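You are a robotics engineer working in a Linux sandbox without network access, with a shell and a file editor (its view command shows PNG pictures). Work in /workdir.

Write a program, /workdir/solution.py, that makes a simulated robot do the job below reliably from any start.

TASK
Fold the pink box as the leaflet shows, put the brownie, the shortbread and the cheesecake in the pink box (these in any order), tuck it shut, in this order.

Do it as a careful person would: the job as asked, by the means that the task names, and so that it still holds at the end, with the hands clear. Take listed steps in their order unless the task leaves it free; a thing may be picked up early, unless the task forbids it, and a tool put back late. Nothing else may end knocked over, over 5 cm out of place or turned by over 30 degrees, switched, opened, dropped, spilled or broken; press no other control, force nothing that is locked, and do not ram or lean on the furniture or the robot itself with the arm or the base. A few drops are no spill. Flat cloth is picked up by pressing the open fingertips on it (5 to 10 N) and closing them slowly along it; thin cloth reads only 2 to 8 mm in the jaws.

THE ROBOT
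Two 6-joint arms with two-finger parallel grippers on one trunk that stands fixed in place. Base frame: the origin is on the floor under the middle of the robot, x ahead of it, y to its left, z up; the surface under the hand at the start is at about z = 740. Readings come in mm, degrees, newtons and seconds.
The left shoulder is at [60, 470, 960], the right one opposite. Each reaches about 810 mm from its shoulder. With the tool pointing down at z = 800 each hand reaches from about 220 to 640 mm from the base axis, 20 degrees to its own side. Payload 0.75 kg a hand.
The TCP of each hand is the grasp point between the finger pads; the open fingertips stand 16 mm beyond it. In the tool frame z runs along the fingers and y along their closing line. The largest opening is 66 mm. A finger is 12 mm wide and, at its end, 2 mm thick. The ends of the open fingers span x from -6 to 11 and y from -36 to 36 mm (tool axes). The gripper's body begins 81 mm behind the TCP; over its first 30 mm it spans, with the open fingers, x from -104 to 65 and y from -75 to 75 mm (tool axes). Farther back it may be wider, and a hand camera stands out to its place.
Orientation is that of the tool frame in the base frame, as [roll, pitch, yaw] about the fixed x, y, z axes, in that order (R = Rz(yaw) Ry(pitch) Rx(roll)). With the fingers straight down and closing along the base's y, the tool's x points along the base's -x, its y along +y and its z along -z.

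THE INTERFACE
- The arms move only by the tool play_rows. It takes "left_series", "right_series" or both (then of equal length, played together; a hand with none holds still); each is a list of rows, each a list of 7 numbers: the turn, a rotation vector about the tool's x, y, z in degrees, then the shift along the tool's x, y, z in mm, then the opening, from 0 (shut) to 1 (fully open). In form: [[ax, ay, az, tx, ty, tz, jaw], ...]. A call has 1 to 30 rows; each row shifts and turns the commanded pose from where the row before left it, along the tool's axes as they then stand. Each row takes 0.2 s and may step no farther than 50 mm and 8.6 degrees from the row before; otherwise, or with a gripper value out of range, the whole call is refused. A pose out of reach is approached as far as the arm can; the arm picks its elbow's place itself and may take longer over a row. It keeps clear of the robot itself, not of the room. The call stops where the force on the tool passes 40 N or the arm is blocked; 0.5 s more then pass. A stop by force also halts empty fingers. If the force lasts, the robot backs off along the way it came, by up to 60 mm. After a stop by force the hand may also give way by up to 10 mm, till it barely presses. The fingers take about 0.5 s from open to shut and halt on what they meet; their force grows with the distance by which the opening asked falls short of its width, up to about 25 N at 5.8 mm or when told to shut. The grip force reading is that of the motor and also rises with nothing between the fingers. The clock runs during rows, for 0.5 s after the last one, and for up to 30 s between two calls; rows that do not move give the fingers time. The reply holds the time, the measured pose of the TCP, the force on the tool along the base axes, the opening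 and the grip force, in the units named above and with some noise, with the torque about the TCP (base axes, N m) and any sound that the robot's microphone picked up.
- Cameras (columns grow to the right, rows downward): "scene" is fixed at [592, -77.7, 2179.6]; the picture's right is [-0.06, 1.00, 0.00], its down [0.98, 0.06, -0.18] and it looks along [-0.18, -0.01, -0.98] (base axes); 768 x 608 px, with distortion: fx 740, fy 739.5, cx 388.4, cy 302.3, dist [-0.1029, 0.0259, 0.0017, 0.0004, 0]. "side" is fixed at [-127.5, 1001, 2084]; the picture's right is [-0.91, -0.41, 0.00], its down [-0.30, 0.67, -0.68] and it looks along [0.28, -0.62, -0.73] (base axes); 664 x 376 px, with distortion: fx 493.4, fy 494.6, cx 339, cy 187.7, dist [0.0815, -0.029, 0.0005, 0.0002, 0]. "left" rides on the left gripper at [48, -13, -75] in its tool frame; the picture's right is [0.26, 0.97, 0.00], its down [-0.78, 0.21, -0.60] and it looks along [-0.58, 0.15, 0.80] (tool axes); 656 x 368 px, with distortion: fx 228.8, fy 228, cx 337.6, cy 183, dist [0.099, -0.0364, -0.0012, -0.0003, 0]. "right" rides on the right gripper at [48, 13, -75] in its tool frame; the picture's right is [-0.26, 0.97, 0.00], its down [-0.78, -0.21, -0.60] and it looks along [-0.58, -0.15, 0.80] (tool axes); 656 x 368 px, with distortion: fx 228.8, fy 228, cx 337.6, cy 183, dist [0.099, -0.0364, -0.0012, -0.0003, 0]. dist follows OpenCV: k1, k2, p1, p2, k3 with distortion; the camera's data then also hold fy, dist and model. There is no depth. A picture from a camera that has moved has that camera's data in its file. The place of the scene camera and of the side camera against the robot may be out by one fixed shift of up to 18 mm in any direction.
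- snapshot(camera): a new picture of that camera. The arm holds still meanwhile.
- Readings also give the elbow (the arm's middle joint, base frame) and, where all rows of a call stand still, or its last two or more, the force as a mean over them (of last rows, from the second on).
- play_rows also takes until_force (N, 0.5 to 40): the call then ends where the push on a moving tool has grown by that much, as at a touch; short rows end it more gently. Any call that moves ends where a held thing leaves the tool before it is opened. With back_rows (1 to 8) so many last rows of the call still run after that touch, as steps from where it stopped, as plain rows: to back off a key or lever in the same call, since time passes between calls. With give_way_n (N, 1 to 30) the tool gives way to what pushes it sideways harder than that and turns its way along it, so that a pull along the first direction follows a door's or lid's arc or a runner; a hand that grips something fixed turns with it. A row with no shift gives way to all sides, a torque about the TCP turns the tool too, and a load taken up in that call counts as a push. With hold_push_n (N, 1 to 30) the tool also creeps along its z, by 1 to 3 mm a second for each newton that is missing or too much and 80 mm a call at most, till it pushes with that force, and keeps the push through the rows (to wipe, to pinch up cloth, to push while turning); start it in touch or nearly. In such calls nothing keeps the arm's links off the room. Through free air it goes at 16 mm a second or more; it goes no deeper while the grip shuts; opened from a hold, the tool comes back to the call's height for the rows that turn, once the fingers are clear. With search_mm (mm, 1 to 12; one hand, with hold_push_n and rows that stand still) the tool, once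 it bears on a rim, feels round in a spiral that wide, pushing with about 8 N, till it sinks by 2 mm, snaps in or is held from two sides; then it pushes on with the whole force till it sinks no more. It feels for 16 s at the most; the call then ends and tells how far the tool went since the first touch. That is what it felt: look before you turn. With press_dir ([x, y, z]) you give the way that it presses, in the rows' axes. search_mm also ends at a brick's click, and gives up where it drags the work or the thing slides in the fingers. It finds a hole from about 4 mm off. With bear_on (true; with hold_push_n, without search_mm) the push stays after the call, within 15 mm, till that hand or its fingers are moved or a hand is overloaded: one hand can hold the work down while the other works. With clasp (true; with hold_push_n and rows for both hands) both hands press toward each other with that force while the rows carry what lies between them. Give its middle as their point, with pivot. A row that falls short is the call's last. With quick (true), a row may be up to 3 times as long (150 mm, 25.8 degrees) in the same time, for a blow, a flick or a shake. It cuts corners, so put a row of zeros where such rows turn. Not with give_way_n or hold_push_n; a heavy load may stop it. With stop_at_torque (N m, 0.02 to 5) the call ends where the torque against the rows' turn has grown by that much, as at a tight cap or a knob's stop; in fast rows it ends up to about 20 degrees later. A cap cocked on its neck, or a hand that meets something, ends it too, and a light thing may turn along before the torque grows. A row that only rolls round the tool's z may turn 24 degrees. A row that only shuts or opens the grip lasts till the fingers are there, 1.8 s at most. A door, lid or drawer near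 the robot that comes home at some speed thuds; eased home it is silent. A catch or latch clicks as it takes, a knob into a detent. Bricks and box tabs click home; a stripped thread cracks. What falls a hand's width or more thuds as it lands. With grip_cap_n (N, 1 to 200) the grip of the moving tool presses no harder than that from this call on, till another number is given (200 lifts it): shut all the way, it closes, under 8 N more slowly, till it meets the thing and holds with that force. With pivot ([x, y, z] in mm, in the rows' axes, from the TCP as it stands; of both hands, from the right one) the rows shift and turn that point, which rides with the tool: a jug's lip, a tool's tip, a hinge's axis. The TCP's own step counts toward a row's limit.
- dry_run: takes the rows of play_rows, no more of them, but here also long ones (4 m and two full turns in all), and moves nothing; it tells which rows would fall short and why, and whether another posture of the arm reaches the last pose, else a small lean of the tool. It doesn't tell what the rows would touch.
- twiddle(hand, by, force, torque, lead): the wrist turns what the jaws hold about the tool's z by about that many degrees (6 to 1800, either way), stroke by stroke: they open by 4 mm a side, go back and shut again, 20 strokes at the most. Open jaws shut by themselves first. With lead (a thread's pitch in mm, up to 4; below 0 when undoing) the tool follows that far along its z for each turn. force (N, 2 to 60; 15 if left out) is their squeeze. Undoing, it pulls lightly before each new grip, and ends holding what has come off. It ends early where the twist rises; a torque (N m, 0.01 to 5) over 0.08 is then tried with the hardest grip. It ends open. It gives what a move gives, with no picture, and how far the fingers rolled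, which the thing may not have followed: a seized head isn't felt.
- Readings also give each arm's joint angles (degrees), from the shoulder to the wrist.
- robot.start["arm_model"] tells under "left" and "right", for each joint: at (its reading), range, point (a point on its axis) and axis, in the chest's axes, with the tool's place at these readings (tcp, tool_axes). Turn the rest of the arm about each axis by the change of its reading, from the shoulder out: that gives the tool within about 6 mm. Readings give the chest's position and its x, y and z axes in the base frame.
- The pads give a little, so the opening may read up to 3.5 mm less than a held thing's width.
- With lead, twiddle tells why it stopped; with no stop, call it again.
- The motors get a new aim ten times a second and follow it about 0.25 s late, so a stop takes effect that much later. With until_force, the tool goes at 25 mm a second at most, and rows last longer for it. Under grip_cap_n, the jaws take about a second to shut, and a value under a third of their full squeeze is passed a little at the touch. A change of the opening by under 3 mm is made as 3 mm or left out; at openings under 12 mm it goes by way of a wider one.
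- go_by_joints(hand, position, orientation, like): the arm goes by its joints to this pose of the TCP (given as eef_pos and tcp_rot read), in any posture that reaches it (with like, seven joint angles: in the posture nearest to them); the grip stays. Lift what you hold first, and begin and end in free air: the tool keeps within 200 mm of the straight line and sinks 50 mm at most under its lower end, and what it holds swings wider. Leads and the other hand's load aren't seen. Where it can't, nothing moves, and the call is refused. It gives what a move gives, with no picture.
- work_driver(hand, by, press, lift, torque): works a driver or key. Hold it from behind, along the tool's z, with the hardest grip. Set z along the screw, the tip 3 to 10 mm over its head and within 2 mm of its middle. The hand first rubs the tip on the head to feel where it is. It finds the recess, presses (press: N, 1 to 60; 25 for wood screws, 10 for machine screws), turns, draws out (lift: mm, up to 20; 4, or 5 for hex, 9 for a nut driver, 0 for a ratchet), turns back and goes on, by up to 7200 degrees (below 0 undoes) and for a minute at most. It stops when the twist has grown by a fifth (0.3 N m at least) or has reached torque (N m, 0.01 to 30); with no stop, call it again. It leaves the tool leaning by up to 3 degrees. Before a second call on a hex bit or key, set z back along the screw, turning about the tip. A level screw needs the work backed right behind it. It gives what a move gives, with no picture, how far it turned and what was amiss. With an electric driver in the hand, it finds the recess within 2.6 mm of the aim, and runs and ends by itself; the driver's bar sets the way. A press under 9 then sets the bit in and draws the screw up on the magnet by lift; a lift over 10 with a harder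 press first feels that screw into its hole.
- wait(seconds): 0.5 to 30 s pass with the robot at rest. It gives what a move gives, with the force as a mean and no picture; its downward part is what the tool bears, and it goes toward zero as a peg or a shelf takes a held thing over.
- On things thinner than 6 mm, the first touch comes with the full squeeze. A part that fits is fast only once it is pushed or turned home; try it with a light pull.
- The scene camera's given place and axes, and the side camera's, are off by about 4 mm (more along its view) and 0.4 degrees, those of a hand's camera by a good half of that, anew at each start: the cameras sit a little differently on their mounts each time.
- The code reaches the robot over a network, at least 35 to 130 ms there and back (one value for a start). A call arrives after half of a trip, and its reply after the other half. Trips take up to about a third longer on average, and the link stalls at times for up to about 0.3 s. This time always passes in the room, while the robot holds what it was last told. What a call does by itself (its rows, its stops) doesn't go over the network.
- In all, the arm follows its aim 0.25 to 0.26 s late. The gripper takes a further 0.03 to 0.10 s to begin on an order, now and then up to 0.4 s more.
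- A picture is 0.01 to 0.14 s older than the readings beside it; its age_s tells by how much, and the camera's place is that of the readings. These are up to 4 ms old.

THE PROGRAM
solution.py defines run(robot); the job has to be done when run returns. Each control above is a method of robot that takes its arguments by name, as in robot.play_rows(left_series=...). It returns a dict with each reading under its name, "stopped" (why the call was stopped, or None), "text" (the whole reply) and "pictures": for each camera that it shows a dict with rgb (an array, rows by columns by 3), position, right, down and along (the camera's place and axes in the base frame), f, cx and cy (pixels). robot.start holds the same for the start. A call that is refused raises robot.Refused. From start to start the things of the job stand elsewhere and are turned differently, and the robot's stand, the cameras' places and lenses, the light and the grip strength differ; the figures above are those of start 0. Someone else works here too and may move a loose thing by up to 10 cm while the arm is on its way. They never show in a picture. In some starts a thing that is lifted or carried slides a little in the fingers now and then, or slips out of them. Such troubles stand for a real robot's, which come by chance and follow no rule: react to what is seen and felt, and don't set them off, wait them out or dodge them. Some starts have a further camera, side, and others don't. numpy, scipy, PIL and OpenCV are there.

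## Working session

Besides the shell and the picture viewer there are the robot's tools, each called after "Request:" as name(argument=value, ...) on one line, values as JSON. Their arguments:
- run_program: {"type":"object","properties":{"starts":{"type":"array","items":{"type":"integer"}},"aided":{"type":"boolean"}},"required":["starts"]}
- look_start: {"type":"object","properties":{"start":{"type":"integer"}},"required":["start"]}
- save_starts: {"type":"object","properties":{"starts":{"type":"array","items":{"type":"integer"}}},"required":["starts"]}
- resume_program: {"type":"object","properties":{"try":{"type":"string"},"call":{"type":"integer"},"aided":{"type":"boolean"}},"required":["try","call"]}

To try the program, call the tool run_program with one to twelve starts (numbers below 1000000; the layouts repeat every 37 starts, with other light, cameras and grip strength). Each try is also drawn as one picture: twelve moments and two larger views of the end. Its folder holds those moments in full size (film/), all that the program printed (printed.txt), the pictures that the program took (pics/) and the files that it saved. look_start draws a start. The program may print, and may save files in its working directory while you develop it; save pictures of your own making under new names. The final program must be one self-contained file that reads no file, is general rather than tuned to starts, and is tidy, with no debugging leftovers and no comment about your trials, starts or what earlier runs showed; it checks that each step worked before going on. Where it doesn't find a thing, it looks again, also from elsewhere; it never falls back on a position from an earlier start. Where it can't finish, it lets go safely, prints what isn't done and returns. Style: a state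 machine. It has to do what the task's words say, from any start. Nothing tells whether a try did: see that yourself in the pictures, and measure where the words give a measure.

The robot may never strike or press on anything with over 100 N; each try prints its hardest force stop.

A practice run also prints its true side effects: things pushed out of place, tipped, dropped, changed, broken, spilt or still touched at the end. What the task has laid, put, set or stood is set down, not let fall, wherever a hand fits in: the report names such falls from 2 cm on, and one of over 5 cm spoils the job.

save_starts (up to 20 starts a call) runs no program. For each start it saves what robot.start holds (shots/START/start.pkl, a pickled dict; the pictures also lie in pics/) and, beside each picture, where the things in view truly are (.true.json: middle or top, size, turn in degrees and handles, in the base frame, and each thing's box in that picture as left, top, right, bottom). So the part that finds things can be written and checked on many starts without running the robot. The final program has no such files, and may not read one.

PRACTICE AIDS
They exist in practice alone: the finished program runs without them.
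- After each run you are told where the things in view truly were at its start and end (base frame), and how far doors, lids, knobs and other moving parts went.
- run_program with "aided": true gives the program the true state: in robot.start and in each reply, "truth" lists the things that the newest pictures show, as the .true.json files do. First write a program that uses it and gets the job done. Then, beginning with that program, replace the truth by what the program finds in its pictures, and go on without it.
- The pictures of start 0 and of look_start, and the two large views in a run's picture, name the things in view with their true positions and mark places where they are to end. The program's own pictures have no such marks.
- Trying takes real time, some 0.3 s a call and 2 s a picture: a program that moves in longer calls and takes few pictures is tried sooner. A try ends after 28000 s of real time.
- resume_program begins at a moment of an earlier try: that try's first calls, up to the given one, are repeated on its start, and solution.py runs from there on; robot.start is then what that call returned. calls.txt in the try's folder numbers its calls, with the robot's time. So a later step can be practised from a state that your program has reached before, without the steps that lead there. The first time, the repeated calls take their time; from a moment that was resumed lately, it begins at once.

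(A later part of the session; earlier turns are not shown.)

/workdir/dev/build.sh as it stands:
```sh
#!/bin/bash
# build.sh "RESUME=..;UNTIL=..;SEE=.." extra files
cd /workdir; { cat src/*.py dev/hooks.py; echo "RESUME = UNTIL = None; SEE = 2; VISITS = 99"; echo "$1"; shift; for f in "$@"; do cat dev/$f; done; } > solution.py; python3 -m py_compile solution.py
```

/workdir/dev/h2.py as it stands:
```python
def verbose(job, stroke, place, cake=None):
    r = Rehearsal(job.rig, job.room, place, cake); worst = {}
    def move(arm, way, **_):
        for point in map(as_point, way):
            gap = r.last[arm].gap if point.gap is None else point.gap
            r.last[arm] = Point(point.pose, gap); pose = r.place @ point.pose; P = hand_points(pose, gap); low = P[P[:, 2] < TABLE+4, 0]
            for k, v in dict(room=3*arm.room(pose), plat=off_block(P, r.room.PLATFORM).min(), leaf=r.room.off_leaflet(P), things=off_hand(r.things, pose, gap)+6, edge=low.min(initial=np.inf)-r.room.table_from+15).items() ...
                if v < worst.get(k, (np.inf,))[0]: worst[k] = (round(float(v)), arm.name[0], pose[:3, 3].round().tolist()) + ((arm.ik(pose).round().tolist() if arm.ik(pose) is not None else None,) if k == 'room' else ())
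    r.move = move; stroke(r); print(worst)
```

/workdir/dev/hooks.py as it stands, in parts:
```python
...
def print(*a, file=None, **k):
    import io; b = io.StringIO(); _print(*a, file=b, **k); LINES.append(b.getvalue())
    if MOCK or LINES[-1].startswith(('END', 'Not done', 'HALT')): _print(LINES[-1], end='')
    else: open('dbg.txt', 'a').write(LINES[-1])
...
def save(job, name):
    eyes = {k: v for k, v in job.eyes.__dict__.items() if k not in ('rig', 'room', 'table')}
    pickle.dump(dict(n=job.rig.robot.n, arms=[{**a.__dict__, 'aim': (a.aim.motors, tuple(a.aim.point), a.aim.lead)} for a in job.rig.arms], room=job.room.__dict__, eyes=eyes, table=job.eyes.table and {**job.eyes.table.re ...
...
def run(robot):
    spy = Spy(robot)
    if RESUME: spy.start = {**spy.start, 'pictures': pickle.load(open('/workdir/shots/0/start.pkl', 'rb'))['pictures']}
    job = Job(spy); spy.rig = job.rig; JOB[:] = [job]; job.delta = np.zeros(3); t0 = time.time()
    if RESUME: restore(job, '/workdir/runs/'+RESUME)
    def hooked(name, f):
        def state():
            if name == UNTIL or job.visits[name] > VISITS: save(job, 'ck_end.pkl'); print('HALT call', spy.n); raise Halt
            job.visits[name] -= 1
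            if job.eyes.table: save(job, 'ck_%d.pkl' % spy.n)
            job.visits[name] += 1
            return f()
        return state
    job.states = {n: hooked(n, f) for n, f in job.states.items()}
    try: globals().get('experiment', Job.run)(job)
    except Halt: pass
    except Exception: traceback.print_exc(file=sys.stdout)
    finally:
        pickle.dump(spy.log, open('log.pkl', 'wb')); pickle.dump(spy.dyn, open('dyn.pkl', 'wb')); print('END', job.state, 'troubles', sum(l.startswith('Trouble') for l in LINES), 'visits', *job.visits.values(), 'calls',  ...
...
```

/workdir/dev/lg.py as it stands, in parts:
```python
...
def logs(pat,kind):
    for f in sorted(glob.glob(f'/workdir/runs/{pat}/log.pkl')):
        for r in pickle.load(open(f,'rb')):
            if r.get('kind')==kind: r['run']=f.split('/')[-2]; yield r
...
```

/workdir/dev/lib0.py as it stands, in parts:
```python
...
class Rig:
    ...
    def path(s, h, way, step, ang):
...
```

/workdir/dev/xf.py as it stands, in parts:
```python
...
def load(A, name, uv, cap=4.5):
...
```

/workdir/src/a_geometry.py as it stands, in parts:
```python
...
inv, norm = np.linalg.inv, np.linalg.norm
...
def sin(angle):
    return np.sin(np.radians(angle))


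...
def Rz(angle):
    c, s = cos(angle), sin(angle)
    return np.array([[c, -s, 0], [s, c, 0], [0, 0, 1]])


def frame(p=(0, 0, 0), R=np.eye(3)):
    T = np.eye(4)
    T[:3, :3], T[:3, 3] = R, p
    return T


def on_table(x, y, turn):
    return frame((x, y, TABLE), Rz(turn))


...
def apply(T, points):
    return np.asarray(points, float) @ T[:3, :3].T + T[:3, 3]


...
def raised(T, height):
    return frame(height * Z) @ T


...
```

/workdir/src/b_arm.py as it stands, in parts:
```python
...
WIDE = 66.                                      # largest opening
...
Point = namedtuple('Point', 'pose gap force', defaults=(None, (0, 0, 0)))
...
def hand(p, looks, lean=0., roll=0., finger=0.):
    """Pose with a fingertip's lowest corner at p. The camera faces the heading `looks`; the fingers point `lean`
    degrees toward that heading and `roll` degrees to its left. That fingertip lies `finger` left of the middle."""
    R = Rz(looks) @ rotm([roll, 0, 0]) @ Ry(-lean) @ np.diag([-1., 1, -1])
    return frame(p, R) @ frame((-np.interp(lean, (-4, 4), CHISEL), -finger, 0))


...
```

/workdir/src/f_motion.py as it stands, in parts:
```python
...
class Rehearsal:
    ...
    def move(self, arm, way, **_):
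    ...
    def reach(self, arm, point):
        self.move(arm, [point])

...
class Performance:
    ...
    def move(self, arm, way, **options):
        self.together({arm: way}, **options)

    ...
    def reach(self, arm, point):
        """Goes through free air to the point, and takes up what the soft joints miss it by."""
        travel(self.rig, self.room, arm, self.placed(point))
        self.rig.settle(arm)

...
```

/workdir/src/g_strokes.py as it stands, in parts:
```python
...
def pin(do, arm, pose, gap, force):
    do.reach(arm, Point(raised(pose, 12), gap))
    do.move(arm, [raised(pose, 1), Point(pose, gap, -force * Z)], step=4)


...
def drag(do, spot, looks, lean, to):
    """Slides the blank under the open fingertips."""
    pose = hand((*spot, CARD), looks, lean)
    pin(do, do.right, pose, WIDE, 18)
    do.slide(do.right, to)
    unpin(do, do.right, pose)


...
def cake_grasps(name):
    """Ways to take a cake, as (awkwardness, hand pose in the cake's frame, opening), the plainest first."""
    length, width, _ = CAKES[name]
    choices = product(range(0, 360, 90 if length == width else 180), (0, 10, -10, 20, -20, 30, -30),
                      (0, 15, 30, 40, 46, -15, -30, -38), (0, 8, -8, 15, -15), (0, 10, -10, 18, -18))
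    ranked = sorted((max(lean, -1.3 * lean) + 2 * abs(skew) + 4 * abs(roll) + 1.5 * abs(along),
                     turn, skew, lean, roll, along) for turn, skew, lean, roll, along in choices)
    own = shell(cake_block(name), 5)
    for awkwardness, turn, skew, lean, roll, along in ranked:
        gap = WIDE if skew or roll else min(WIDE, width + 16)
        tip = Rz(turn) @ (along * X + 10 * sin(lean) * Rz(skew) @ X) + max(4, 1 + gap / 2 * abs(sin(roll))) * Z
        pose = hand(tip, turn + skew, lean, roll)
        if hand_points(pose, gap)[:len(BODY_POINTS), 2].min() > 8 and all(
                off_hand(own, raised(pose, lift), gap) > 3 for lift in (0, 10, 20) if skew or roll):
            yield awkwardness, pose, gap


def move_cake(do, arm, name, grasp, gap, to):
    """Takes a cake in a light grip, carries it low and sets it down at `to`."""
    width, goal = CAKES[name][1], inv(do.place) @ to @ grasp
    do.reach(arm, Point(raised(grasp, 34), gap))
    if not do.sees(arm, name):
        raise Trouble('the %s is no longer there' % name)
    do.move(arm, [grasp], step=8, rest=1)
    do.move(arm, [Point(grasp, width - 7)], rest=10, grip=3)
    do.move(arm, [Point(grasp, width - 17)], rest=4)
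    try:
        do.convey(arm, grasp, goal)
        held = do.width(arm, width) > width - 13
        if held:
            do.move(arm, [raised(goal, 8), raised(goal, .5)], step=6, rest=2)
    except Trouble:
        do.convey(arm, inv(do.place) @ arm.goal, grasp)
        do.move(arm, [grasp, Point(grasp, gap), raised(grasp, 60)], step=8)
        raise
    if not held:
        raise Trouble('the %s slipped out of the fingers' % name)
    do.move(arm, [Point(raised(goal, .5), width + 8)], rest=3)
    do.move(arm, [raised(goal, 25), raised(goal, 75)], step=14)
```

```bash
cd /workdir; python3 - <<'E'
import sys; sys.path.insert(0,'dev'); from ed import *
sub(K,"if k not in ('rig', 'room', 'table')","if k not in ('rig', 'room', 'table', 'fit', 'astray')")
sub(K,"except Exception: traceback.print_exc(file=sys.stdout)","except Exception as e: print('END crash', repr(e)[:200], [(f.name, f.lineno) for f in traceback.extract_tb(e.__traceback__)][-4:])")
E
for s in 16 3 5; do echo "## $s"; grep -v "^Done" runs/083_start$s/dbg.txt | cut -c1-170; done; grep -h "width\|look" runs/083_start{17,24,10,1,23}/dbg.txt | cut -c1-150
```

```text
## 16
  cal [8, 8] [-0.7 -0.1  0.1  2.   0.3 -1. ] [-0.6 -0.4  0.7  2.2 -0.9 -2.6]
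  delta [0.1 1.7 0. ]
    cake brownie [313.0, 125.0, 751.0] 0 err [-2.1 -0.7  0. ]
  > 46 98s move_cake left brownie 66.0 [340. 310.  30.] margin 42
    sees 51 brownie True 1.70 true [2.1 0.7 0. ]
    width 44.3 44.3
    cake brownie [343.0, 313.0, 751.0] 0 err [-2.1 -2.7  0. ]
    cake cheesecake [615.0, 99.0, 751.0] 0 err [-1.1 -1.7  1. ]
  > 66 136s move_cake left cheesecake 66.0 [540. 210.  59.] margin 5
    sees 72 cheesecake True 1.55 true [ 1.1  1.7 -0.5]
    width 25.6 25.6
Trouble (set the cakes aside): the cheesecake slipped out of the fingers
    cake cheesecake [622.0, 89.0, 751.0] 0 err [-2.1 -0.7  1. ]
  > 84 175s move_cake left cheesecake 66.0 [540. 210.  50.] margin 7
    sees 90 cheesecake True 1.68 true [ 2.1  0.7 -0.5]
    width 25.7 25.6
Trouble (set the cakes aside): the cheesecake slipped out of the fingers
    cake cheesecake [627.0, 79.0, 751.0] 0 err [-2.1 -1.7  0. ]
  > 102 213s move_cake left cheesecake 66.0 [540. 210.  38.] margin 7
    sees 108 cheesecake True 1.71 true [ 2.1  1.7 -0.5]
    width 24.8 24.8
Trouble (set the cakes aside): the cheesecake slipped out of the fingers
    cake cheesecake [631.0, 67.0, 751.0] 0 err [-2.1 -1.7  1. ]
  > 119 247s move_cake left cheesecake 66.0 [540. 210.  29.] margin 7
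    sees 124 cheesecake True 1.26 true [ 2.1  1.7 -0.5]
    width 38.7 36.5
    cake cheesecake [543.0, 207.0, 751.0] 0 err [-1.1 -1.7  2. ]
    look 143 far side [ 363. -132.   56.] FS=0 
  > 143 294s drag (-50, -15) -90 0 [ 325. -200.   56.] margin 59
## 3
  cal [8, 8] [-1.7  0.1  0.1  4.8 -0.2 -0.3] [ 0.6  0.4 -0.2 -3.2  0.5 -1. ]
  delta [-0.7 -2.8  0. ]
    cake shortbread [510.0, 84.0, 749.0] 0 err [-1.3  0.8  0. ]
  > 47 102s move_cake left shortbread 56.0 [500. 210.  72.] margin 11
    sees 53 shortbread False 0.38 true [ 72.3 -29.8  -0.5]
Trouble (set the cakes aside): the shortbread is no longer there
    cake shortbread [581.0, 55.0, 749.0] 0 err [-1.3  0.8  1. ]
  > 61 127s move_cake left shortbread 66.0 [540. 210.  62.] margin 5
    sees 67 shortbread True 1.41 true [ 1.3 -0.8 -0.5]
    width 24.7 23.9
Trouble (set the cakes aside): the shortbread slipped out of the fingers
    cake brownie [332.0, 76.0, 751.0] 0 err [ 0.7 -0.2 -1. ]
  > 78 166s move_cake left brownie 66.0 [340. 210.  71.] margin 68
    sees 84 brownie True 1.50 true [-0.7  0.2  0. ]
    width 45.2 45.0
    cake brownie [338.0, 212.0, 751.0] 0 err [0.7 0.8 1. ]
    cake shortbread [588.0, 52.0, 749.0] 0 err [-0.3  0.8  0. ]
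  > 99 209s move_cake left shortbread 66.0 [540. 210.  74.] margin 12
    sees 105 shortbread True 1.44 true [ 0.3 -0.8 -0.5]
    width 23.2 23.2
Trouble (set the cakes aside): the shortbread slipped out of the fingers
    cake shortbread [601.0, 49.0, 749.0] 0 err [-1.3  0.8  1. ]
  > 114 244s move_cake left shortbread 66.0 [540. 210.  86.] margin 6
    sees 116 shortbread True 1.57 true [ 1.3 -0.8 -0.5]
    width 36.5 36.5
    cake shortbread [544.0, 206.0, 749.0] 0 err [-0.3  0.8  0. ]
    cake cheesecake [572.0, -79.0, 751.0] 0 err [ 0.7 -2.2  0. ]
  > 132 290s move_cake right cheesecake 66.0 [420.  40. 166.] margin 16
    sees 138 cheesecake True 1.56 true [-0.7  2.2 -0.5]
    width 39.6 39.8
    cake cheesecake [418.0, 40.0, 751.0] 0 err [1.7 0.8 0. ]
    cake cheesecake [418.0, 40.0, 751.0] 0 err [0.7 0.8 0. ]
  > 156 342s move_cake left cheesecake 58.0 [ 440.  210. -178.] margin 42
    sees 162 cheesecake True 1.65 true [-0.7 -0.8 -0.5]
    width 35.3 35.3
    cake cheesecake [443.0, 213.0, 751.0] 0 err [0.7 0.8 1. ]
    look 180 far side [ 353. -286.   87.] FS=0 
  > 180 393s drag (-50, -15) -90 0 [ 325. -200.   87.] margin 73
## 5
  cal [8, 8] [-0.4 -0.2  0.1  1.2  0.1  1.7] [-0.3  0.  -0.1  0.8  0.4 -2.3]
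  delta [-0.1 -0.6  0. ]
    cake cheesecake [648.0, 286.0, 751.0] 0 err [ 1.1 -0.4  1. ]
  > 46 99s move_cake left cheesecake 66.0 [540. 290.  69.] margin 15
    sees 52 cheesecake True 1.70 true [-1.1  0.4 -0.5]
    width 39.2 35.2
    cake cheesecake [538.0, 292.0, 751.0] 0 err [ 0.1 -1.4  1. ]
    look 71 far side [378. -95.  95.] FS=0 
  > 71 151s drag (-50, -15) -90 0 [ 325. -200.   95.] margin 83
   !! 79 ['stopped in row 9 (right hand): the force on the tool passed its limit at 40 N (the readings are from after the stop); the commanded pose is ']
Trouble (raise the first side wall): stopped in row 9 (right hand): the force on the tool passed its limit at 40 N (the readings are from after the stop)
    width 43.7 43.7
    width 39.0 39.0
    look 90 far side [ 438. -127.   53.] FS=0 
    width 37.2 37.2
    width 44.8 44.8
    width 34.6 34.6
    look 110 near side [ 459. -231.  126.] NS=0 
    width 34.8 34.8
    width 44.4 44.4
    width 37.2 37.2
    look 114 near side [ 344. -246.  110.] NS=0 
    width 45.1 44.8
    width 33.5 33.5
    look 89 near side [ 333. -188.   96.] NS=0 
    look 48 far side [399. -62.  88.] FS=0 
```

```bash
cd /workdir; cat dev/stn.py; ls runs/083_start16 runs/083_start16/pics | head -80 | tr '\n' ' '; python3 - <<'E'
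import sys; sys.path.insert(0,'/workdir/dev'); from lg import *
for run,ns in (('083_start16',range(72,128)),('083_start3',range(67,120))):
  D=pickle.load(open(f'/workdir/runs/{run}/dyn.pkl','rb'))
  name='cheesecake' if '16' in run else 'shortbread'
  for d in D:
    a=d['arms']['left']; g=a['goal']; t=d['truth'].get(name)
    if d['n'] in ns and g[2,3]<752 and t:
        C=on_table(*t['centre'][:2],t['yaw']); L=inv(C)@g
        print(d['n'],t['centre'],t['yaw'],t['tilt'],'tip',L[:3,3],'z',L[:3,2].round(2).tolist(),'y',L[:3,1].round(2).tolist(),a['gap'],a['w'])
E
```

```text
import sys; sys.path.insert(0,'/workdir/dev'); from lg import *
exec(open('/workdir/dev/h2.py').read())
class Rb: start=pickle.load(open('/workdir/shots/0/start.pkl','rb')); Refused=RuntimeError
job=Job(Rb()); job.room.table_from=150; job.room.box=on_table(400,-100,90)
def scan(strokes,xs,ys,turn=90):
    print('     ',*['%4d'%y for y in ys])
    for x in xs: print('%5d'%x,*['%4d'%min(99,min(max(job.rehearse(s,on_table(x,y,turn)).margin for s in alt) for alt in strokes)) for y in ys])
runs/083_start16: calls.txt ck_115.pkl ck_137.pkl ck_152.pkl ck_3.pkl ck_42.pkl ck_62.pkl ck_80.pkl ck_98.pkl dbg.txt dyn.pkl film film.png log.pkl pics printed.txt solution.py  runs/083_start16/pics: 000_left.json 000_left.png 000_right.json 000_right.png 000_scene.json 000_scene.png 000_side.json 000_side.png 004_scene.json 004_scene.png 006_right.json 006_right.png 009_right.json 009_right.png 012_right.json 012_right.png 014_right.json 014_right.png 017_right.json 017_right.png 019_right.json 019_right.png 022_right.json 022_right.png 024_right.json 024_right.png 030_left.json 030_left.png 033_left.json 033_left.png 035_left.json 035_left.png 038_left.json 038_left.png 040_left.json 040_left.png 043_left.json 043_left.png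 045_left.json 045_left.png 048_left.json 048_left.png 051_scene.json 051_scene.png 054_scene.json 054_scene.png 057_left.json 057_left.png 059_left.json 059_left.png 065_left.json 065_left.png 079_left.json 079_left.png 082_left.json 082_left.png 084_left.json 084_left.png 091_left.json 091_left.png 85 [588.0, 52.0, 749.0] -116.0 0 tip [  89.2 -238.9    4. ] z [0.0, 0.0, -1.0] y [-0.1, -0.99, 0.0] 66.0 66.1
86 [588.0, 52.0, 749.0] -116.0 0 tip [  89.2 -238.9    4. ] z [0.0, 0.0, -1.0] y [-0.1, -0.99, 0.0] 43.0 45.2
87 [588.0, 52.0, 749.0] -116.0 0 tip [  89.2 -238.9    4. ] z [0.0, 0.0, -1.0] y [-0.1, -0.99, 0.0] 33.0 45.2
91 [588.0, 52.0, 749.0] -116.0 0 tip [ -37.4 -292.6    4.5] z [0.0, 0.0, -1.0] y [0.12, -0.99, 0.0] 33.0 45.2
92 [588.0, 52.0, 749.0] -116.0 0 tip [ -37.4 -292.6    4.5] z [0.0, 0.0, -1.0] y [0.12, -0.99, 0.0] 58.0 58.1
```

```bash
cd /workdir; python3 - <<'E'
import sys; sys.path.insert(0,'/workdir/dev'); from lg import *
for run in ('083_start16','083_start3','083_start5','083_start17'):
  D={d['n']:d for d in pickle.load(open(f'/workdir/runs/{run}/dyn.pkl','rb'))}
  for r in logs(run,'sees'):
    t=r['truth'][r['name']]; n=r['views'][0]['n']; arm=r['views'][0]['arm']
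    if n+3 not in D: continue
    C=on_table(*(t['centre'][:2]+r['delta'][:2]),t['yaw']); a=D[n+3]['arms'][arm]; L=inv(C)@a['goal']
    if L[0,0]<0: L=frame(R=Rz(180))@L
    e=Rotation.from_matrix(L[:3,:3]@np.diag([-1.,1,-1])).as_euler('yxz',degrees=True)
    pos=apply(inv(a['goal']),np.array(a['pos']))
    print(run,n,r['name'],'tip',L[:3,3],'z',L[:3,2].round(2).tolist(),'y',L[:3,1].round(2).tolist(),[D[n+k]['arms'][arm]['w'] for k in (1,2,3)])
E
```

```text
083_start16 51 brownie tip [-2.   0.5  4. ] z [0.0, 0.0, -1.0] y [-0.0, -1.0, 0.0] [66.1, 44.3, 44.3]
083_start16 72 cheesecake tip [-11.6   3.5  14.5] z [-0.4, 0.37, -0.84] y [-0.31, -0.91, -0.26] [66.1, 33.5, 25.6]
083_start16 90 cheesecake tip [-11.6   2.4  14.5] z [-0.4, 0.37, -0.84] y [-0.31, -0.91, -0.26] [65.5, 34.6, 25.7]
083_start16 108 cheesecake tip [-10.9   3.9  14.5] z [-0.39, 0.38, -0.84] y [-0.33, -0.91, -0.26] [65.5, 34.7, 24.8]
083_start16 124 cheesecake tip [-11.4   4.6  12.9] z [-0.65, 0.33, -0.69] y [-0.32, -0.94, -0.14] [65.9, 38.7, 38.7]
083_start3 53 shortbread tip [ -9.7 107.1 197.2] z [0.0, 0.01, -1.0] y [1.0, -0.03, 0.0] [66.1, 66.1, 66.1]
083_start3 67 shortbread tip [-13.7  -2.2  14.5] z [-0.39, -0.39, -0.84] y [0.35, -0.9, 0.26] [66.1, 31.9, 24.7]
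083_start3 84 brownie tip [-0.7 -4.3  4. ] z [0.0, 0.0, -1.0] y [1.0, -0.02, 0.0] [66.1, 45.2, 45.2]
083_start3 105 shortbread tip [-13.   -2.8  14.5] z [-0.39, -0.38, -0.84] y [0.33, -0.91, 0.26] [66.1, 33.1, 23.2]
083_start3 116 shortbread tip [-13.3  -2.7  12.9] z [-0.64, -0.35, -0.69] y [0.35, -0.92, 0.14] [66.1, 36.5, 36.5]
083_start3 138 cheesecake tip [-2.4 -1.5  9.5] z [0.0, 0.26, -0.97] y [-0.0, -0.97, -0.26] [66.1, 39.6, 39.6]
083_start3 162 cheesecake tip [-3.7  0.9  4. ] z [0.0, 0.0, -1.0] y [-0.0, -1.0, 0.0] [58.5, 35.3, 35.3]
083_start5 52 cheesecake tip [-4.2  1.1  5.6] z [-0.0, 0.14, -0.99] y [0.02, -0.99, -0.14] [66.0, 39.2, 39.2]
083_start17 52 brownie tip [-0.5  4.9  4. ] z [0.0, 0.0, -1.0] y [-1.0, -0.02, 0.0] [65.9, 43.7, 43.7]
083_start17 70 cheesecake tip [-3.9 -2.4  9.5] z [0.0, 0.26, -0.97] y [-0.02, -0.97, -0.26] [65.5, 39.0, 39.0]
```

```bash
cd /workdir; python3 - <<'E'
import sys; sys.path.insert(0,'dev'); from ed import *
sub(G,"""max(4, 1 + gap / 2 * abs(sin(roll))) * Z
        pose = hand(tip, turn + skew, lean, roll)
""","""max(3.5, .5 + width / 2 * abs(sin(roll))) * Z
        pose = hand(tip, turn + skew, lean, roll)
""")
sub(G,"""    do.reach(arm, Point(raised(grasp, 34), gap))
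""","""    astride = raised(grasp, (gap - width) / 2 * abs(grasp[2, 1]))          # a rolled hand sinks as it shuts
    do.reach(arm, Point(raised(astride, 34), gap))
""")
sub(G,"""    do.move(arm, [grasp], step=8, rest=1)
    do.move(arm, [Point(grasp, width - 7)], rest=10, grip=3)
""","""    do.move(arm, [astride], step=8, rest=1)
    do.move(arm, [Point(astride, width + 7)] * 5 + [grasp] * 2 + [Point(grasp, width - 7)], rest=8, grip=3)
""")
sub(G,"do.move(arm, [grasp, Point(grasp, gap), raised(grasp, 60)], step=8)","do.move(arm, [grasp, Point(astride, gap), raised(grasp, 60)], step=8)")
sub(G,"pin(do, do.right, pose, WIDE, 18)","pin(do, do.right, pose, WIDE, 16)")
E
dev/build.sh "SEE=2;VISITS=12"; grep -n "off_hand(own" -B3 -A3 src/g_strokes.py
```

```text
422-        tip = Rz(turn) @ (along * X + 10 * sin(lean) * Rz(skew) @ X) + max(3.5, .5 + width / 2 * abs(sin(roll))) * Z
423-        pose = hand(tip, turn + skew, lean, roll)
424-        if hand_points(pose, gap)[:len(BODY_POINTS), 2].min() > 8 and all(
425:                off_hand(own, raised(pose, lift), gap) > 3 for lift in (0, 10, 20) if skew or roll):
426-            yield awkwardness, pose, gap
427-
428-
```

Request:
run_program(starts=[17,16,24,10,3,1], aided=true)

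```text
start 17: the program ran to its end; ended at 305 s after 138 calls; force stops 0; side effects: none; picture: runs/084_start17/film.png
truly, at the start (base frame, mm): pink box middle [436.0, -129.0, 741.0], turned 143.0 degrees; brownie middle [329.0, 134.0, 751.0], turned -77.0 degrees; pink box inside top [435.0, -131.0, 743.0], turned 143.0 degrees; shortbread middle [440.0, 207.0, 749.0], turned -77.0 degrees; cheesecake middle [616.0, 141.0, 751.0], turned -109.0 degrees; pink box right front ear middle [416.0, 39.0, 741.0], turned to -0.0 degrees (shut 90.0, open 0.0); pink box inner wall middle [544.0, 14.0, 741.0], turned to -0.0 degrees (shut 90.0, open 0.0); pink box wall top middle [527.0, -8.0, 741.0], turned to -0.0 degrees (shut 90.0, open 0.0); pink box right side middle [342.0, -59.0, 741.0], turned to 0.0 degrees (shut 90.0, open 0.0); pink box front wall middle [509.0, -32.0, 741.0], turned to -0.0 degrees (shut 90.0, open 0.0); pink box right back ear middle [269.0, -157.0, 741.0], turned to 0.0 degrees (shut 90.0, open 0.0); pink box back wall middle [363.0, -227.0, 741.0], turned to -0.0 degrees (shut 90.0, open 0.0); pink box right lid wing middle [205.0, -260.0, 741.0], turned to 0.0 degrees (shut 90.0, open 0.0); pink box lid middle [293.0, -321.0, 741.0], turned to 0.0 degrees (shut 90.0, open 0.0); pink box left front ear middle [603.0, -102.0, 741.0], turned to -0.0 degrees (shut 90.0, open 0.0); pink box left side middle [530.0, -200.0, 741.0], turned to 0.0 degrees (shut 90.0, open 0.0)
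truly, at the end (base frame, mm): pink box middle [323.0, -173.0, 741.0], turned 142.0 degrees; brownie middle [335.0, 210.0, 751.0], turned -68.0 degrees; pink box inside top [322.0, -174.0, 743.0], turned 142.0 degrees; shortbread middle [440.0, 207.0, 749.0], turned -77.0 degrees; cheesecake middle [538.0, 209.0, 751.0], turned -108.0 degrees; pink box left back ear middle [339.0, -340.0, 750.0], turned to 0.4 degrees (shut 90.0, open 0.0); pink box left side middle [414.0, -244.0, 750.0], turned to 19.5 degrees (shut 90.0, open 0.0); pink box left lid wing middle [257.0, -430.0, 742.0], turned to 0.1 degrees (shut 90.0, open 0.0); pink box back wall middle [248.0, -269.0, 742.0], turned to 0.1 degrees (shut 90.0, open 0.0); pink box left front ear middle [490.0, -148.0, 750.0], turned to 0.2 degrees (shut 90.0, open 0.0); pink box lid middle [175.0, -361.0, 741.0], turned to -0.2 degrees (shut 90.0, open 0.0); pink box front wall middle [399.0, -77.0, 742.0], turned to 0.1 degrees (shut 90.0, open 0.0); pink box wall top middle [417.0, -54.0, 742.0], turned to -0.0 degrees (shut 90.0, open 0.0); pink box right back ear middle [156.0, -196.0, 742.0], turned to 0.3 degrees (shut 90.0, open 0.0); pink box inner wall middle [434.0, -32.0, 742.0], turned to -0.0 degrees (shut 90.0, open 0.0); pink box right side middle [231.0, -100.0, 742.0], turned to 0.4 degrees (shut 90.0, open 0.0)
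truly, parts that move: pink box right front ear turns from 90 (shut) to 0 (open) degrees: -0 at the start, -0 to -0 on the way, 0 at the end; pink box inner wall turns from 90 (shut) to 0 (open) degrees: -0 at the start, -0 to -0 on the way, -0 at the end; pink box wall top turns from 90 (shut) to 0 (open) degrees: -0 at the start, -0 to -0 on the way, -0 at the end; pink box right side turns from 90 (shut) to 0 (open) degrees: 0 at the start, 0 to 0.4 on the way, 0.4 at the end; pink box front wall turns from 90 (shut) to 0 (open) degrees: -0 at the start, -0 to 0.2 on the way, 0.1 at the end; pink box right back ear turns from 90 (shut) to 0 (open) degrees: 0 at the start, 0 to 0.3 on the way, 0.3 at the end; pink box back wall turns from 90 (shut) to 0 (open) degrees: -0 at the start, -0 to 0.2 on the way, 0.1 at the end; pink box right lid wing turns from 90 (shut) to 0 (open) degrees: 0 at the start, 0 to 0 on the way, -0 at the end
END crash TypeError("can't multiply sequence by non-int of type 'numpy.bool'") [('look', 1738), ('look', 998), ('observe', 2081), ('observe', 1013)]
END raise the first side wall troubles 0 visits 1 1 3 4 calls 138 sim 305 real 147 cpu 14

start 16: the program ran to its end; ended at 389 s after 181 calls; force stops 0; side effects: none; picture: runs/084_start16/film.png
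truly, at the start (base frame, mm): pink box middle [363.0, -134.0, 741.0], turned 146.0 degrees; brownie middle [313.0, 125.0, 751.0], turned 6.0 degrees; pink box inside top [362.0, -135.0, 743.0], turned 146.0 degrees; shortbread middle [378.0, 209.0, 749.0], turned -156.0 degrees; cheesecake middle [615.0, 99.0, 751.0], turned 53.0 degrees; pink box right side middle [266.0, -68.0, 741.0], turned to 0.0 degrees (shut 90.0, open 0.0); pink box back wall middle [294.0, -235.0, 741.0], turned to -0.0 degrees (shut 90.0, open 0.0); pink box front wall middle [431.0, -32.0, 741.0], turned to -0.0 degrees (shut 90.0, open 0.0); pink box right back ear middle [198.0, -169.0, 741.0], turned to 0.0 degrees (shut 90.0, open 0.0); pink box right front ear middle [334.0, 33.0, 741.0], turned to -0.0 degrees (shut 90.0, open 0.0); pink box left side middle [460.0, -199.0, 741.0], turned to 0.0 degrees (shut 90.0, open 0.0); pink box wall top middle [447.0, -8.0, 741.0], turned to -0.0 degrees (shut 90.0, open 0.0); pink box inner wall middle [463.0, 15.0, 741.0], turned to -0.0 degrees (shut 90.0, open 0.0); pink box left back ear middle [392.0, -300.0, 741.0], turned to 0.0 degrees (shut 90.0, open 0.0); pink box left front ear middle [528.0, -98.0, 741.0], turned to -0.0 degrees (shut 90.0, open 0.0); pink box lid middle [229.0, -332.0, 741.0], turned to -0.0 degrees (shut 90.0, open 0.0)
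truly, at the end (base frame, mm): pink box middle [324.0, -179.0, 742.0], turned 144.0 degrees; brownie middle [342.0, 310.0, 751.0], turned 30.0 degrees; pink box inside top [323.0, -181.0, 743.0], turned 144.0 degrees; shortbread middle [378.0, 209.0, 749.0], turned -156.0 degrees; cheesecake middle [499.0, 291.0, 751.0], turned 50.0 degrees; pink box right side middle [229.0, -111.0, 742.0], turned to 0.7 degrees (shut 90.0, open 0.0); pink box right back ear middle [158.0, -210.0, 742.0], turned to 0.2 degrees (shut 90.0, open 0.0); pink box right front ear middle [300.0, -12.0, 742.0], turned to 0.6 degrees (shut 90.0, open 0.0); pink box back wall middle [253.0, -279.0, 742.0], turned to -0.0 degrees (shut 90.0, open 0.0); pink box right lid wing middle [95.0, -314.0, 741.0], turned to -0.0 degrees (shut 90.0, open 0.0); pink box front wall middle [395.0, -80.0, 742.0], turned to 0.7 degrees (shut 90.0, open 0.0); pink box wall top middle [412.0, -57.0, 742.0], turned to -0.0 degrees (shut 90.0, open 0.0); pink box lid middle [185.0, -374.0, 741.0], turned to 0.0 degrees (shut 90.0, open 0.0); pink box left side middle [401.0, -235.0, 767.0], turned to 81.7 degrees (shut 90.0, open 0.0); pink box left back ear middle [331.0, -334.0, 767.0], turned to -0.9 degrees (shut 90.0, open 0.0); pink box inner wall middle [428.0, -33.0, 743.0], turned to -0.0 degrees (shut 90.0, open 0.0)
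truly, parts that move: pink box right side turns from 90 (shut) to 0 (open) degrees: 0 at the start, 0 to 0.7 on the way, 0.7 at the end; pink box back wall turns from 90 (shut) to 0 (open) degrees: -0 at the start, -0.3 to 0.2 on the way, -0 at the end; pink box front wall turns from 90 (shut) to 0 (open) degrees: -0 at the start, -0 to 0.7 on the way, 0.7 at the end; pink box right back ear turns from 90 (shut) to 0 (open) degrees: 0 at the start, 0 to 0.2 on the way, 0.2 at the end; pink box right front ear turns from 90 (shut) to 0 (open) degrees: -0 at the start, -0 to 0.6 on the way, 0.6 at the end; pink box left side turns from 90 (shut) to 0 (open) degrees: 0 at the start, 0 to 137.9 on the way, 81.7 at the end; pink box wall top turns from 90 (shut) to 0 (open) degrees: -0 at the start, -0 to -0 on the way, -0 at the end; pink box inner wall turns from 90 (shut) to 0 (open) degrees: -0 at the start, -0 to -0 on the way, -0 at the end
END crash TypeError("can't multiply sequence by non-int of type 'numpy.bool'") [('look', 1738), ('look', 998), ('observe', 2081), ('observe', 1013)]
END raise the second side wall troubles 1 visits 1 1 4 5 1 calls 181 sim 389 real 194 cpu 23

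start 24: the program ran to its end; ended at 432 s after 185 calls; force stops 0; side effects: none; picture: runs/084_start24/film.png
truly, at the start (base frame, mm): pink box middle [457.0, -237.0, 741.0], turned -144.0 degrees; brownie middle [321.0, 41.0, 751.0], turned 72.0 degrees; pink box inside top [458.0, -239.0, 743.0], turned -144.0 degrees; shortbread middle [521.0, 11.0, 749.0], turned 103.0 degrees; cheesecake middle [510.0, 158.0, 751.0], turned -140.0 degrees; pink box right side middle [362.0, -307.0, 741.0], turned to 0.0 degrees (shut 90.0, open 0.0); pink box front wall middle [384.0, -139.0, 741.0], turned to -0.0 degrees (shut 90.0, open 0.0); pink box right front ear middle [290.0, -208.0, 741.0], turned to -0.0 degrees (shut 90.0, open 0.0); pink box wall top middle [367.0, -116.0, 741.0], turned to -0.0 degrees (shut 90.0, open 0.0); pink box inner wall middle [350.0, -93.0, 741.0], turned to 0.0 degrees (shut 90.0, open 0.0); pink box back wall middle [529.0, -336.0, 741.0], turned to -0.0 degrees (shut 90.0, open 0.0); pink box right back ear middle [435.0, -405.0, 741.0], turned to 0.0 degrees (shut 90.0, open 0.0); pink box left side middle [551.0, -168.0, 741.0], turned to 0.0 degrees (shut 90.0, open 0.0); pink box left front ear middle [478.0, -69.0, 741.0], turned to -0.0 degrees (shut 90.0, open 0.0); pink box left back ear middle [623.0, -266.0, 741.0], turned to 0.0 degrees (shut 90.0, open 0.0); pink box lid middle [599.0, -430.0, 741.0], turned to 0.0 degrees (shut 90.0, open 0.0)
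truly, at the end (base frame, mm): pink box middle [465.0, -210.0, 741.0], turned -146.0 degrees; brownie middle [339.0, 242.0, 751.0], turned 91.0 degrees; pink box inside top [466.0, -212.0, 743.0], turned -146.0 degrees; shortbread middle [540.0, 260.0, 749.0], turned 125.0 degrees; cheesecake middle [439.0, 201.0, 751.0], turned -141.0 degrees; pink box right side middle [368.0, -275.0, 742.0], turned to 0.6 degrees (shut 90.0, open 0.0); pink box right back ear middle [435.0, -376.0, 742.0], turned to 0.5 degrees (shut 90.0, open 0.0); pink box back wall middle [533.0, -312.0, 741.0], turned to 0.0 degrees (shut 90.0, open 0.0); pink box right front ear middle [300.0, -173.0, 742.0], turned to 0.4 degrees (shut 90.0, open 0.0); pink box right lid wing middle [510.0, -472.0, 742.0], turned to 0.0 degrees (shut 90.0, open 0.0); pink box front wall middle [397.0, -108.0, 742.0], turned to 0.2 degrees (shut 90.0, open 0.0); pink box lid middle [598.0, -410.0, 741.0], turned to -0.0 degrees (shut 90.0, open 0.0); pink box wall top middle [381.0, -84.0, 742.0], turned to -0.1 degrees (shut 90.0, open 0.0); pink box inner wall middle [366.0, -61.0, 742.0], turned to -0.1 degrees (shut 90.0, open 0.0); pink box left side middle [563.0, -145.0, 742.0], turned to 0.3 degrees (shut 90.0, open 0.0); pink box left back ear middle [630.0, -247.0, 742.0], turned to 0.3 degrees (shut 90.0, open 0.0)
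truly, parts that move: pink box right side turns from 90 (shut) to 0 (open) degrees: 0 at the start, 0 to 4 on the way, 0.6 at the end; pink box front wall turns from 90 (shut) to 0 (open) degrees: -0 at the start, -0 to 0.4 on the way, 0.2 at the end; pink box right front ear turns from 90 (shut) to 0 (open) degrees: -0 at the start, -0 to 0.5 on the way, 0.4 at the end; pink box wall top turns from 90 (shut) to 0 (open) degrees: -0 at the start, -0.1 to -0 on the way, -0.1 at the end; pink box inner wall turns from 90 (shut) to 0 (open) degrees: 0 at the start, -0.1 to 0 on the way, -0.1 at the end; pink box back wall turns from 90 (shut) to 0 (open) degrees: -0 at the start, -0 to 0.1 on the way, 0 at the end; pink box right back ear turns from 90 (shut) to 0 (open) degrees: 0 at the start, 0 to 0.5 on the way, 0.5 at the end; pink box left side turns from 90 (shut) to 0 (open) degrees: 0 at the start, 0 to 0.3 on the way, 0.3 at the end
END crash TypeError("can't multiply sequence by non-int of type 'numpy.bool'") [('look', 1738), ('look', 998), ('observe', 2081), ('observe', 1013)]
END raise the first side wall troubles 0 visits 1 1 4 5 calls 185 sim 432 real 196 cpu 18

start 10: the program ran to its end; ended at 409 s after 207 calls; force stops 0; side effects: none; picture: runs/084_start10/film.png
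truly, at the start (base frame, mm): pink box middle [344.0, -248.0, 741.0], turned -160.0 degrees; brownie middle [332.0, 63.0, 751.0], turned -30.0 degrees; pink box inside top [345.0, -249.0, 743.0], turned -160.0 degrees; shortbread middle [451.0, 130.0, 749.0], turned 28.0 degrees; cheesecake middle [503.0, -15.0, 751.0], turned -1.0 degrees; pink box left side middle [455.0, -208.0, 741.0], turned to 0.0 degrees (shut 90.0, open 0.0); pink box front wall middle [303.0, -133.0, 741.0], turned to -0.0 degrees (shut 90.0, open 0.0); pink box left front ear middle [413.0, -93.0, 741.0], turned to -0.0 degrees (shut 90.0, open 0.0); pink box wall top middle [294.0, -105.0, 741.0], turned to -0.0 degrees (shut 90.0, open 0.0); pink box inner wall middle [284.0, -79.0, 741.0], turned to 0.0 degrees (shut 90.0, open 0.0); pink box right side middle [234.0, -287.0, 741.0], turned to 0.0 degrees (shut 90.0, open 0.0); pink box back wall middle [385.0, -363.0, 741.0], turned to -0.0 degrees (shut 90.0, open 0.0); pink box right front ear middle [193.0, -172.0, 741.0], turned to -0.0 degrees (shut 90.0, open 0.0); pink box left back ear middle [495.0, -323.0, 741.0], turned to 0.0 degrees (shut 90.0, open 0.0); pink box right back ear middle [275.0, -402.0, 741.0], turned to 0.0 degrees (shut 90.0, open 0.0); box leaflet middle [676.0, -323.0, 873.0], turned -93.0 degrees
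truly, at the end (base frame, mm): pink box middle [447.0, -277.0, 742.0], turned -176.0 degrees; brownie middle [543.0, 206.0, 751.0], turned -3.0 degrees; pink box inside top [447.0, -279.0, 743.0], turned -176.0 degrees; shortbread middle [422.0, 210.0, 749.0], turned 43.0 degrees; cheesecake middle [545.0, 305.0, 751.0], turned 32.0 degrees; pink box right back ear middle [338.0, -407.0, 742.0], turned to 0.6 degrees (shut 90.0, open 0.0); pink box right side middle [330.0, -285.0, 741.0], turned to -0.0 degrees (shut 90.0, open 0.0); pink box back wall middle [455.0, -399.0, 742.0], turned to 0.0 degrees (shut 90.0, open 0.0); pink box right lid wing middle [356.0, -527.0, 742.0], turned to 0.0 degrees (shut 90.0, open 0.0); pink box right front ear middle [322.0, -163.0, 742.0], turned to 0.3 degrees (shut 90.0, open 0.0); pink box lid middle [463.0, -516.0, 742.0], turned to -0.0 degrees (shut 90.0, open 0.0); pink box front wall middle [439.0, -155.0, 742.0], turned to 0.1 degrees (shut 90.0, open 0.0); pink box wall top middle [437.0, -127.0, 742.0], turned to 0.0 degrees (shut 90.0, open 0.0); pink box left back ear middle [572.0, -391.0, 742.0], turned to 0.2 degrees (shut 90.0, open 0.0); pink box left side middle [564.0, -270.0, 742.0], turned to 0.1 degrees (shut 90.0, open 0.0); pink box inner wall middle [435.0, -98.0, 742.0], turned to 0.0 degrees (shut 90.0, open 0.0)
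truly, parts that move: pink box left side turns from 90 (shut) to 0 (open) degrees: 0 at the start, 0 to 0.2 on the way, 0.1 at the end; pink box front wall turns from 90 (shut) to 0 (open) degrees: -0 at the start, -0 to 0.1 on the way, 0.1 at the end; pink box left front ear turns from 90 (shut) to 0 (open) degrees: -0 at the start, -0 to -0 on the way, 0 at the end; pink box wall top turns from 90 (shut) to 0 (open) degrees: -0 at the start, -0 to -0 on the way, 0 at the end; pink box inner wall turns from 90 (shut) to 0 (open) degrees: 0 at the start, 0 to 0 on the way, 0 at the end; pink box right side turns from 90 (shut) to 0 (open) degrees: 0 at the start, 0 to 0.3 on the way, -0 at the end; pink box back wall turns from 90 (shut) to 0 (open) degrees: -0 at the start, -0 to -0 on the way, 0 at the end; pink box right front ear turns from 90 (shut) to 0 (open) degrees: -0 at the start, -0 to 0.3 on the way, 0.3 at the end
HALT call 207
END raise the first side wall troubles 10 visits 1 1 5 13 calls 207 sim 409 real 226 cpu 49

start 3: the program ran to its end; ended at 495 s after 216 calls; force stops 0; side effects: none; picture: runs/084_start3/film.png
truly, at the start (base frame, mm): pink box middle [353.0, -283.0, 741.0], turned 177.0 degrees; brownie middle [332.0, 76.0, 751.0], turned 149.0 degrees; pink box inside top [353.0, -285.0, 743.0], turned 177.0 degrees; shortbread middle [510.0, 84.0, 749.0], turned -118.0 degrees; cheesecake middle [572.0, -79.0, 751.0], turned -32.0 degrees; pink box inner wall middle [362.0, -104.0, 741.0], turned to 0.0 degrees (shut 90.0, open 0.0); pink box wall top middle [361.0, -132.0, 741.0], turned to -0.0 degrees (shut 90.0, open 0.0); pink box back wall middle [347.0, -405.0, 741.0], turned to -0.0 degrees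 (shut 90.0, open 0.0); pink box right side middle [236.0, -277.0, 741.0], turned to 0.0 degrees (shut 90.0, open 0.0); pink box right back ear middle [230.0, -399.0, 741.0], turned to 0.0 degrees (shut 90.0, open 0.0); pink box front wall middle [359.0, -161.0, 741.0], turned to -0.0 degrees (shut 90.0, open 0.0); pink box left side middle [470.0, -289.0, 741.0], turned to 0.0 degrees (shut 90.0, open 0.0); pink box right front ear middle [243.0, -155.0, 741.0], turned to -0.0 degrees (shut 90.0, open 0.0); pink box left back ear middle [464.0, -411.0, 741.0], turned to 0.0 degrees (shut 90.0, open 0.0); pink box left front ear middle [476.0, -167.0, 741.0], turned to -0.0 degrees (shut 90.0, open 0.0); pink box lid middle [341.0, -522.0, 741.0], turned to 0.0 degrees (shut 90.0, open 0.0)
truly, at the end (base frame, mm): pink box middle [313.0, -217.0, 742.0], turned 179.0 degrees; brownie middle [339.0, 212.0, 751.0], turned 163.0 degrees; pink box inside top [313.0, -219.0, 743.0], turned 179.0 degrees; shortbread middle [497.0, 213.0, 749.0], turned -107.0 degrees; cheesecake middle [420.0, 292.0, 751.0], turned 10.0 degrees; pink box right back ear middle [195.0, -338.0, 742.0], turned to 0.5 degrees (shut 90.0, open 0.0); pink box right side middle [196.0, -216.0, 742.0], turned to 0.4 degrees (shut 90.0, open 0.0); pink box back wall middle [312.0, -340.0, 742.0], turned to -0.3 degrees (shut 90.0, open 0.0); pink box right lid wing middle [204.0, -459.0, 742.0], turned to 0.2 degrees (shut 90.0, open 0.0); pink box right front ear middle [197.0, -94.0, 742.0], turned to 0.8 degrees (shut 90.0, open 0.0); pink box lid middle [311.0, -457.0, 741.0], turned to 0.2 degrees (shut 90.0, open 0.0); pink box left back ear middle [408.0, -340.0, 767.0], turned to -0.9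 degrees (shut 90.0, open 0.0); pink box left side middle [408.0, -218.0, 767.0], turned to 81.9 degrees (shut 90.0, open 0.0); pink box front wall middle [314.0, -95.0, 742.0], turned to 0.8 degrees (shut 90.0, open 0.0); pink box wall top middle [314.0, -66.0, 742.0], turned to 0.0 degrees (shut 90.0, open 0.0); pink box inner wall middle [315.0, -38.0, 743.0], turned to 0.0 degrees (shut 90.0, open 0.0)
truly, parts that move: pink box inner wall turns from 90 (shut) to 0 (open) degrees: 0 at the start, 0 to 0 on the way, 0 at the end; pink box wall top turns from 90 (shut) to 0 (open) degrees: -0 at the start, -0 to -0 on the way, 0 at the end; pink box back wall turns from 90 (shut) to 0 (open) degrees: -0 at the start, -0.3 to 0.2 on the way, -0.3 at the end; pink box right side turns from 90 (shut) to 0 (open) degrees: 0 at the start, 0 to 0.4 on the way, 0.4 at the end; pink box right back ear turns from 90 (shut) to 0 (open) degrees: 0 at the start, 0 to 0.5 on the way, 0.5 at the end; pink box front wall turns from 90 (shut) to 0 (open) degrees: -0 at the start, -0 to 0.8 on the way, 0.8 at the end; pink box left side turns from 90 (shut) to 0 (open) degrees: 0 at the start, 0 to 138.1 on the way, 81.9 at the end; pink box right front ear turns from 90 (shut) to 0 (open) degrees: -0 at the start, -0 to 0.8 on the way, 0.8 at the end
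END crash TypeError("can't multiply sequence by non-int of type 'numpy.bool'") [('look', 1738), ('look', 998), ('observe', 2081), ('observe', 1013)]
END raise the second side wall troubles 0 visits 1 1 5 5 1 calls 216 sim 494 real 231 cpu 28

start 1: the program ran to its end; ended at 3411 s after 1327 calls; force stops 9, the hardest at 40 N; side effects: none; picture: runs/084_start1/film.png
truly, at the start (base frame, mm): pink box middle [332.0, -191.0, 741.0], turned -174.0 degrees; brownie middle [360.0, 90.0, 751.0], turned 157.0 degrees; pink box inside top [332.0, -193.0, 743.0], turned -174.0 degrees; shortbread middle [550.0, 43.0, 749.0], turned -67.0 degrees; cheesecake middle [395.0, 234.0, 751.0], turned 133.0 degrees; pink box left side middle [448.0, -179.0, 741.0], turned to 0.0 degrees (shut 90.0, open 0.0); pink box left back ear middle [460.0, -300.0, 741.0], turned to 0.0 degrees (shut 90.0, open 0.0); pink box back wall middle [344.0, -313.0, 741.0], turned to -0.0 degrees (shut 90.0, open 0.0); pink box left front ear middle [436.0, -57.0, 741.0], turned to -0.0 degrees (shut 90.0, open 0.0); pink box front wall middle [319.0, -69.0, 741.0], turned to -0.0 degrees (shut 90.0, open 0.0); pink box inner wall middle [313.0, -12.0, 741.0], turned to 0.0 degrees (shut 90.0, open 0.0); pink box wall top middle [316.0, -41.0, 741.0], turned to -0.0 degrees (shut 90.0, open 0.0); pink box right side middle [215.0, -203.0, 741.0], turned to 0.0 degrees (shut 90.0, open 0.0); pink box right back ear middle [228.0, -324.0, 741.0], turned to 0.0 degrees (shut 90.0, open 0.0); pink box right front ear middle [203.0, -81.0, 741.0], turned to -0.0 degrees (shut 90.0, open 0.0); pink box left lid wing middle [463.0, -422.0, 741.0], turned to 0.0 degrees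 (shut 90.0, open 0.0)
truly, at the end (base frame, mm): pink box middle [372.0, 19.0, 741.0], turned 178.0 degrees; brownie middle [363.0, 33.0, 754.0], turned -94.0 degrees; pink box inside top [372.0, 18.0, 743.0], turned 178.0 degrees; shortbread middle [329.0, 80.0, 752.0], turned -2.0 degrees; cheesecake middle [416.0, 77.0, 754.0], turned 178.0 degrees; pink box left side middle [464.0, 17.0, 767.0], turned to 88.3 degrees (shut 90.0, open 0.0); pink box left front ear middle [438.0, 111.0, 768.0], turned to 89.9 degrees (shut 90.0, open 0.0); pink box wall top middle [375.0, 113.0, 794.0], turned to 71.6 degrees (shut 90.0, open 0.0); pink box inner wall middle [375.0, 109.0, 770.0], turned to 107.2 degrees (shut 90.0, open 0.0); pink box front wall middle [375.0, 116.0, 767.0], turned to 89.8 degrees (shut 90.0, open 0.0); pink box left back ear middle [433.0, -75.0, 768.0], turned to 90.2 degrees (shut 90.0, open 0.0); pink box right front ear middle [312.0, 115.0, 768.0], turned to 89.6 degrees (shut 90.0, open 0.0); pink box back wall middle [369.0, -97.0, 758.0], turned to 39.7 degrees (shut 90.0, open 0.0); pink box right side middle [280.0, 22.0, 767.0], turned to 88.4 degrees (shut 90.0, open 0.0); pink box left lid wing middle [460.0, -152.0, 865.0], turned to 72.9 degrees (shut 90.0, open 0.0); pink box right back ear middle [306.0, -71.0, 768.0], turned to 90.7 degrees (shut 90.0, open 0.0)
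truly, parts that move: pink box left side turns from 90 (shut) to 0 (open) degrees: 0 at the start, 0 to 134.7 on the way, 88.3 at the end; pink box left back ear turns from 90 (shut) to 0 (open) degrees: 0 at the start, -1 to 151 on the way, 90.2 at the end; pink box back wall turns from 90 (shut) to 0 (open) degrees: -0 at the start, -0.6 to 91 on the way, 39.7 at the end; pink box left front ear turns from 90 (shut) to 0 (open) degrees: -0 at the start, -0.9 to 138.2 on the way, 89.9 at the end; pink box front wall turns from 90 (shut) to 0 (open) degrees: -0 at the start, -0.9 to 90.6 on the way, 89.8 at the end; pink box inner wall turns from 90 (shut) to 0 (open) degrees: 0 at the start, -0.1 to 125 on the way, 107.2 at the end; pink box wall top turns from 90 (shut) to 0 (open) degrees: -0 at the start, -0 to 82.2 on the way, 71.6 at the end; pink box right side turns from 90 (shut) to 0 (open) degrees: 0 at the start, 0 to 138.2 on the way, 88.4 at the end
HALT call 1327
END tuck the box shut troubles 9 visits 1 1 3 5 7 3 2 2 2 5 3 9 5 6 3 2 3 3 2 2 13 calls 1327 sim 3410 real 1588 cpu 150
```

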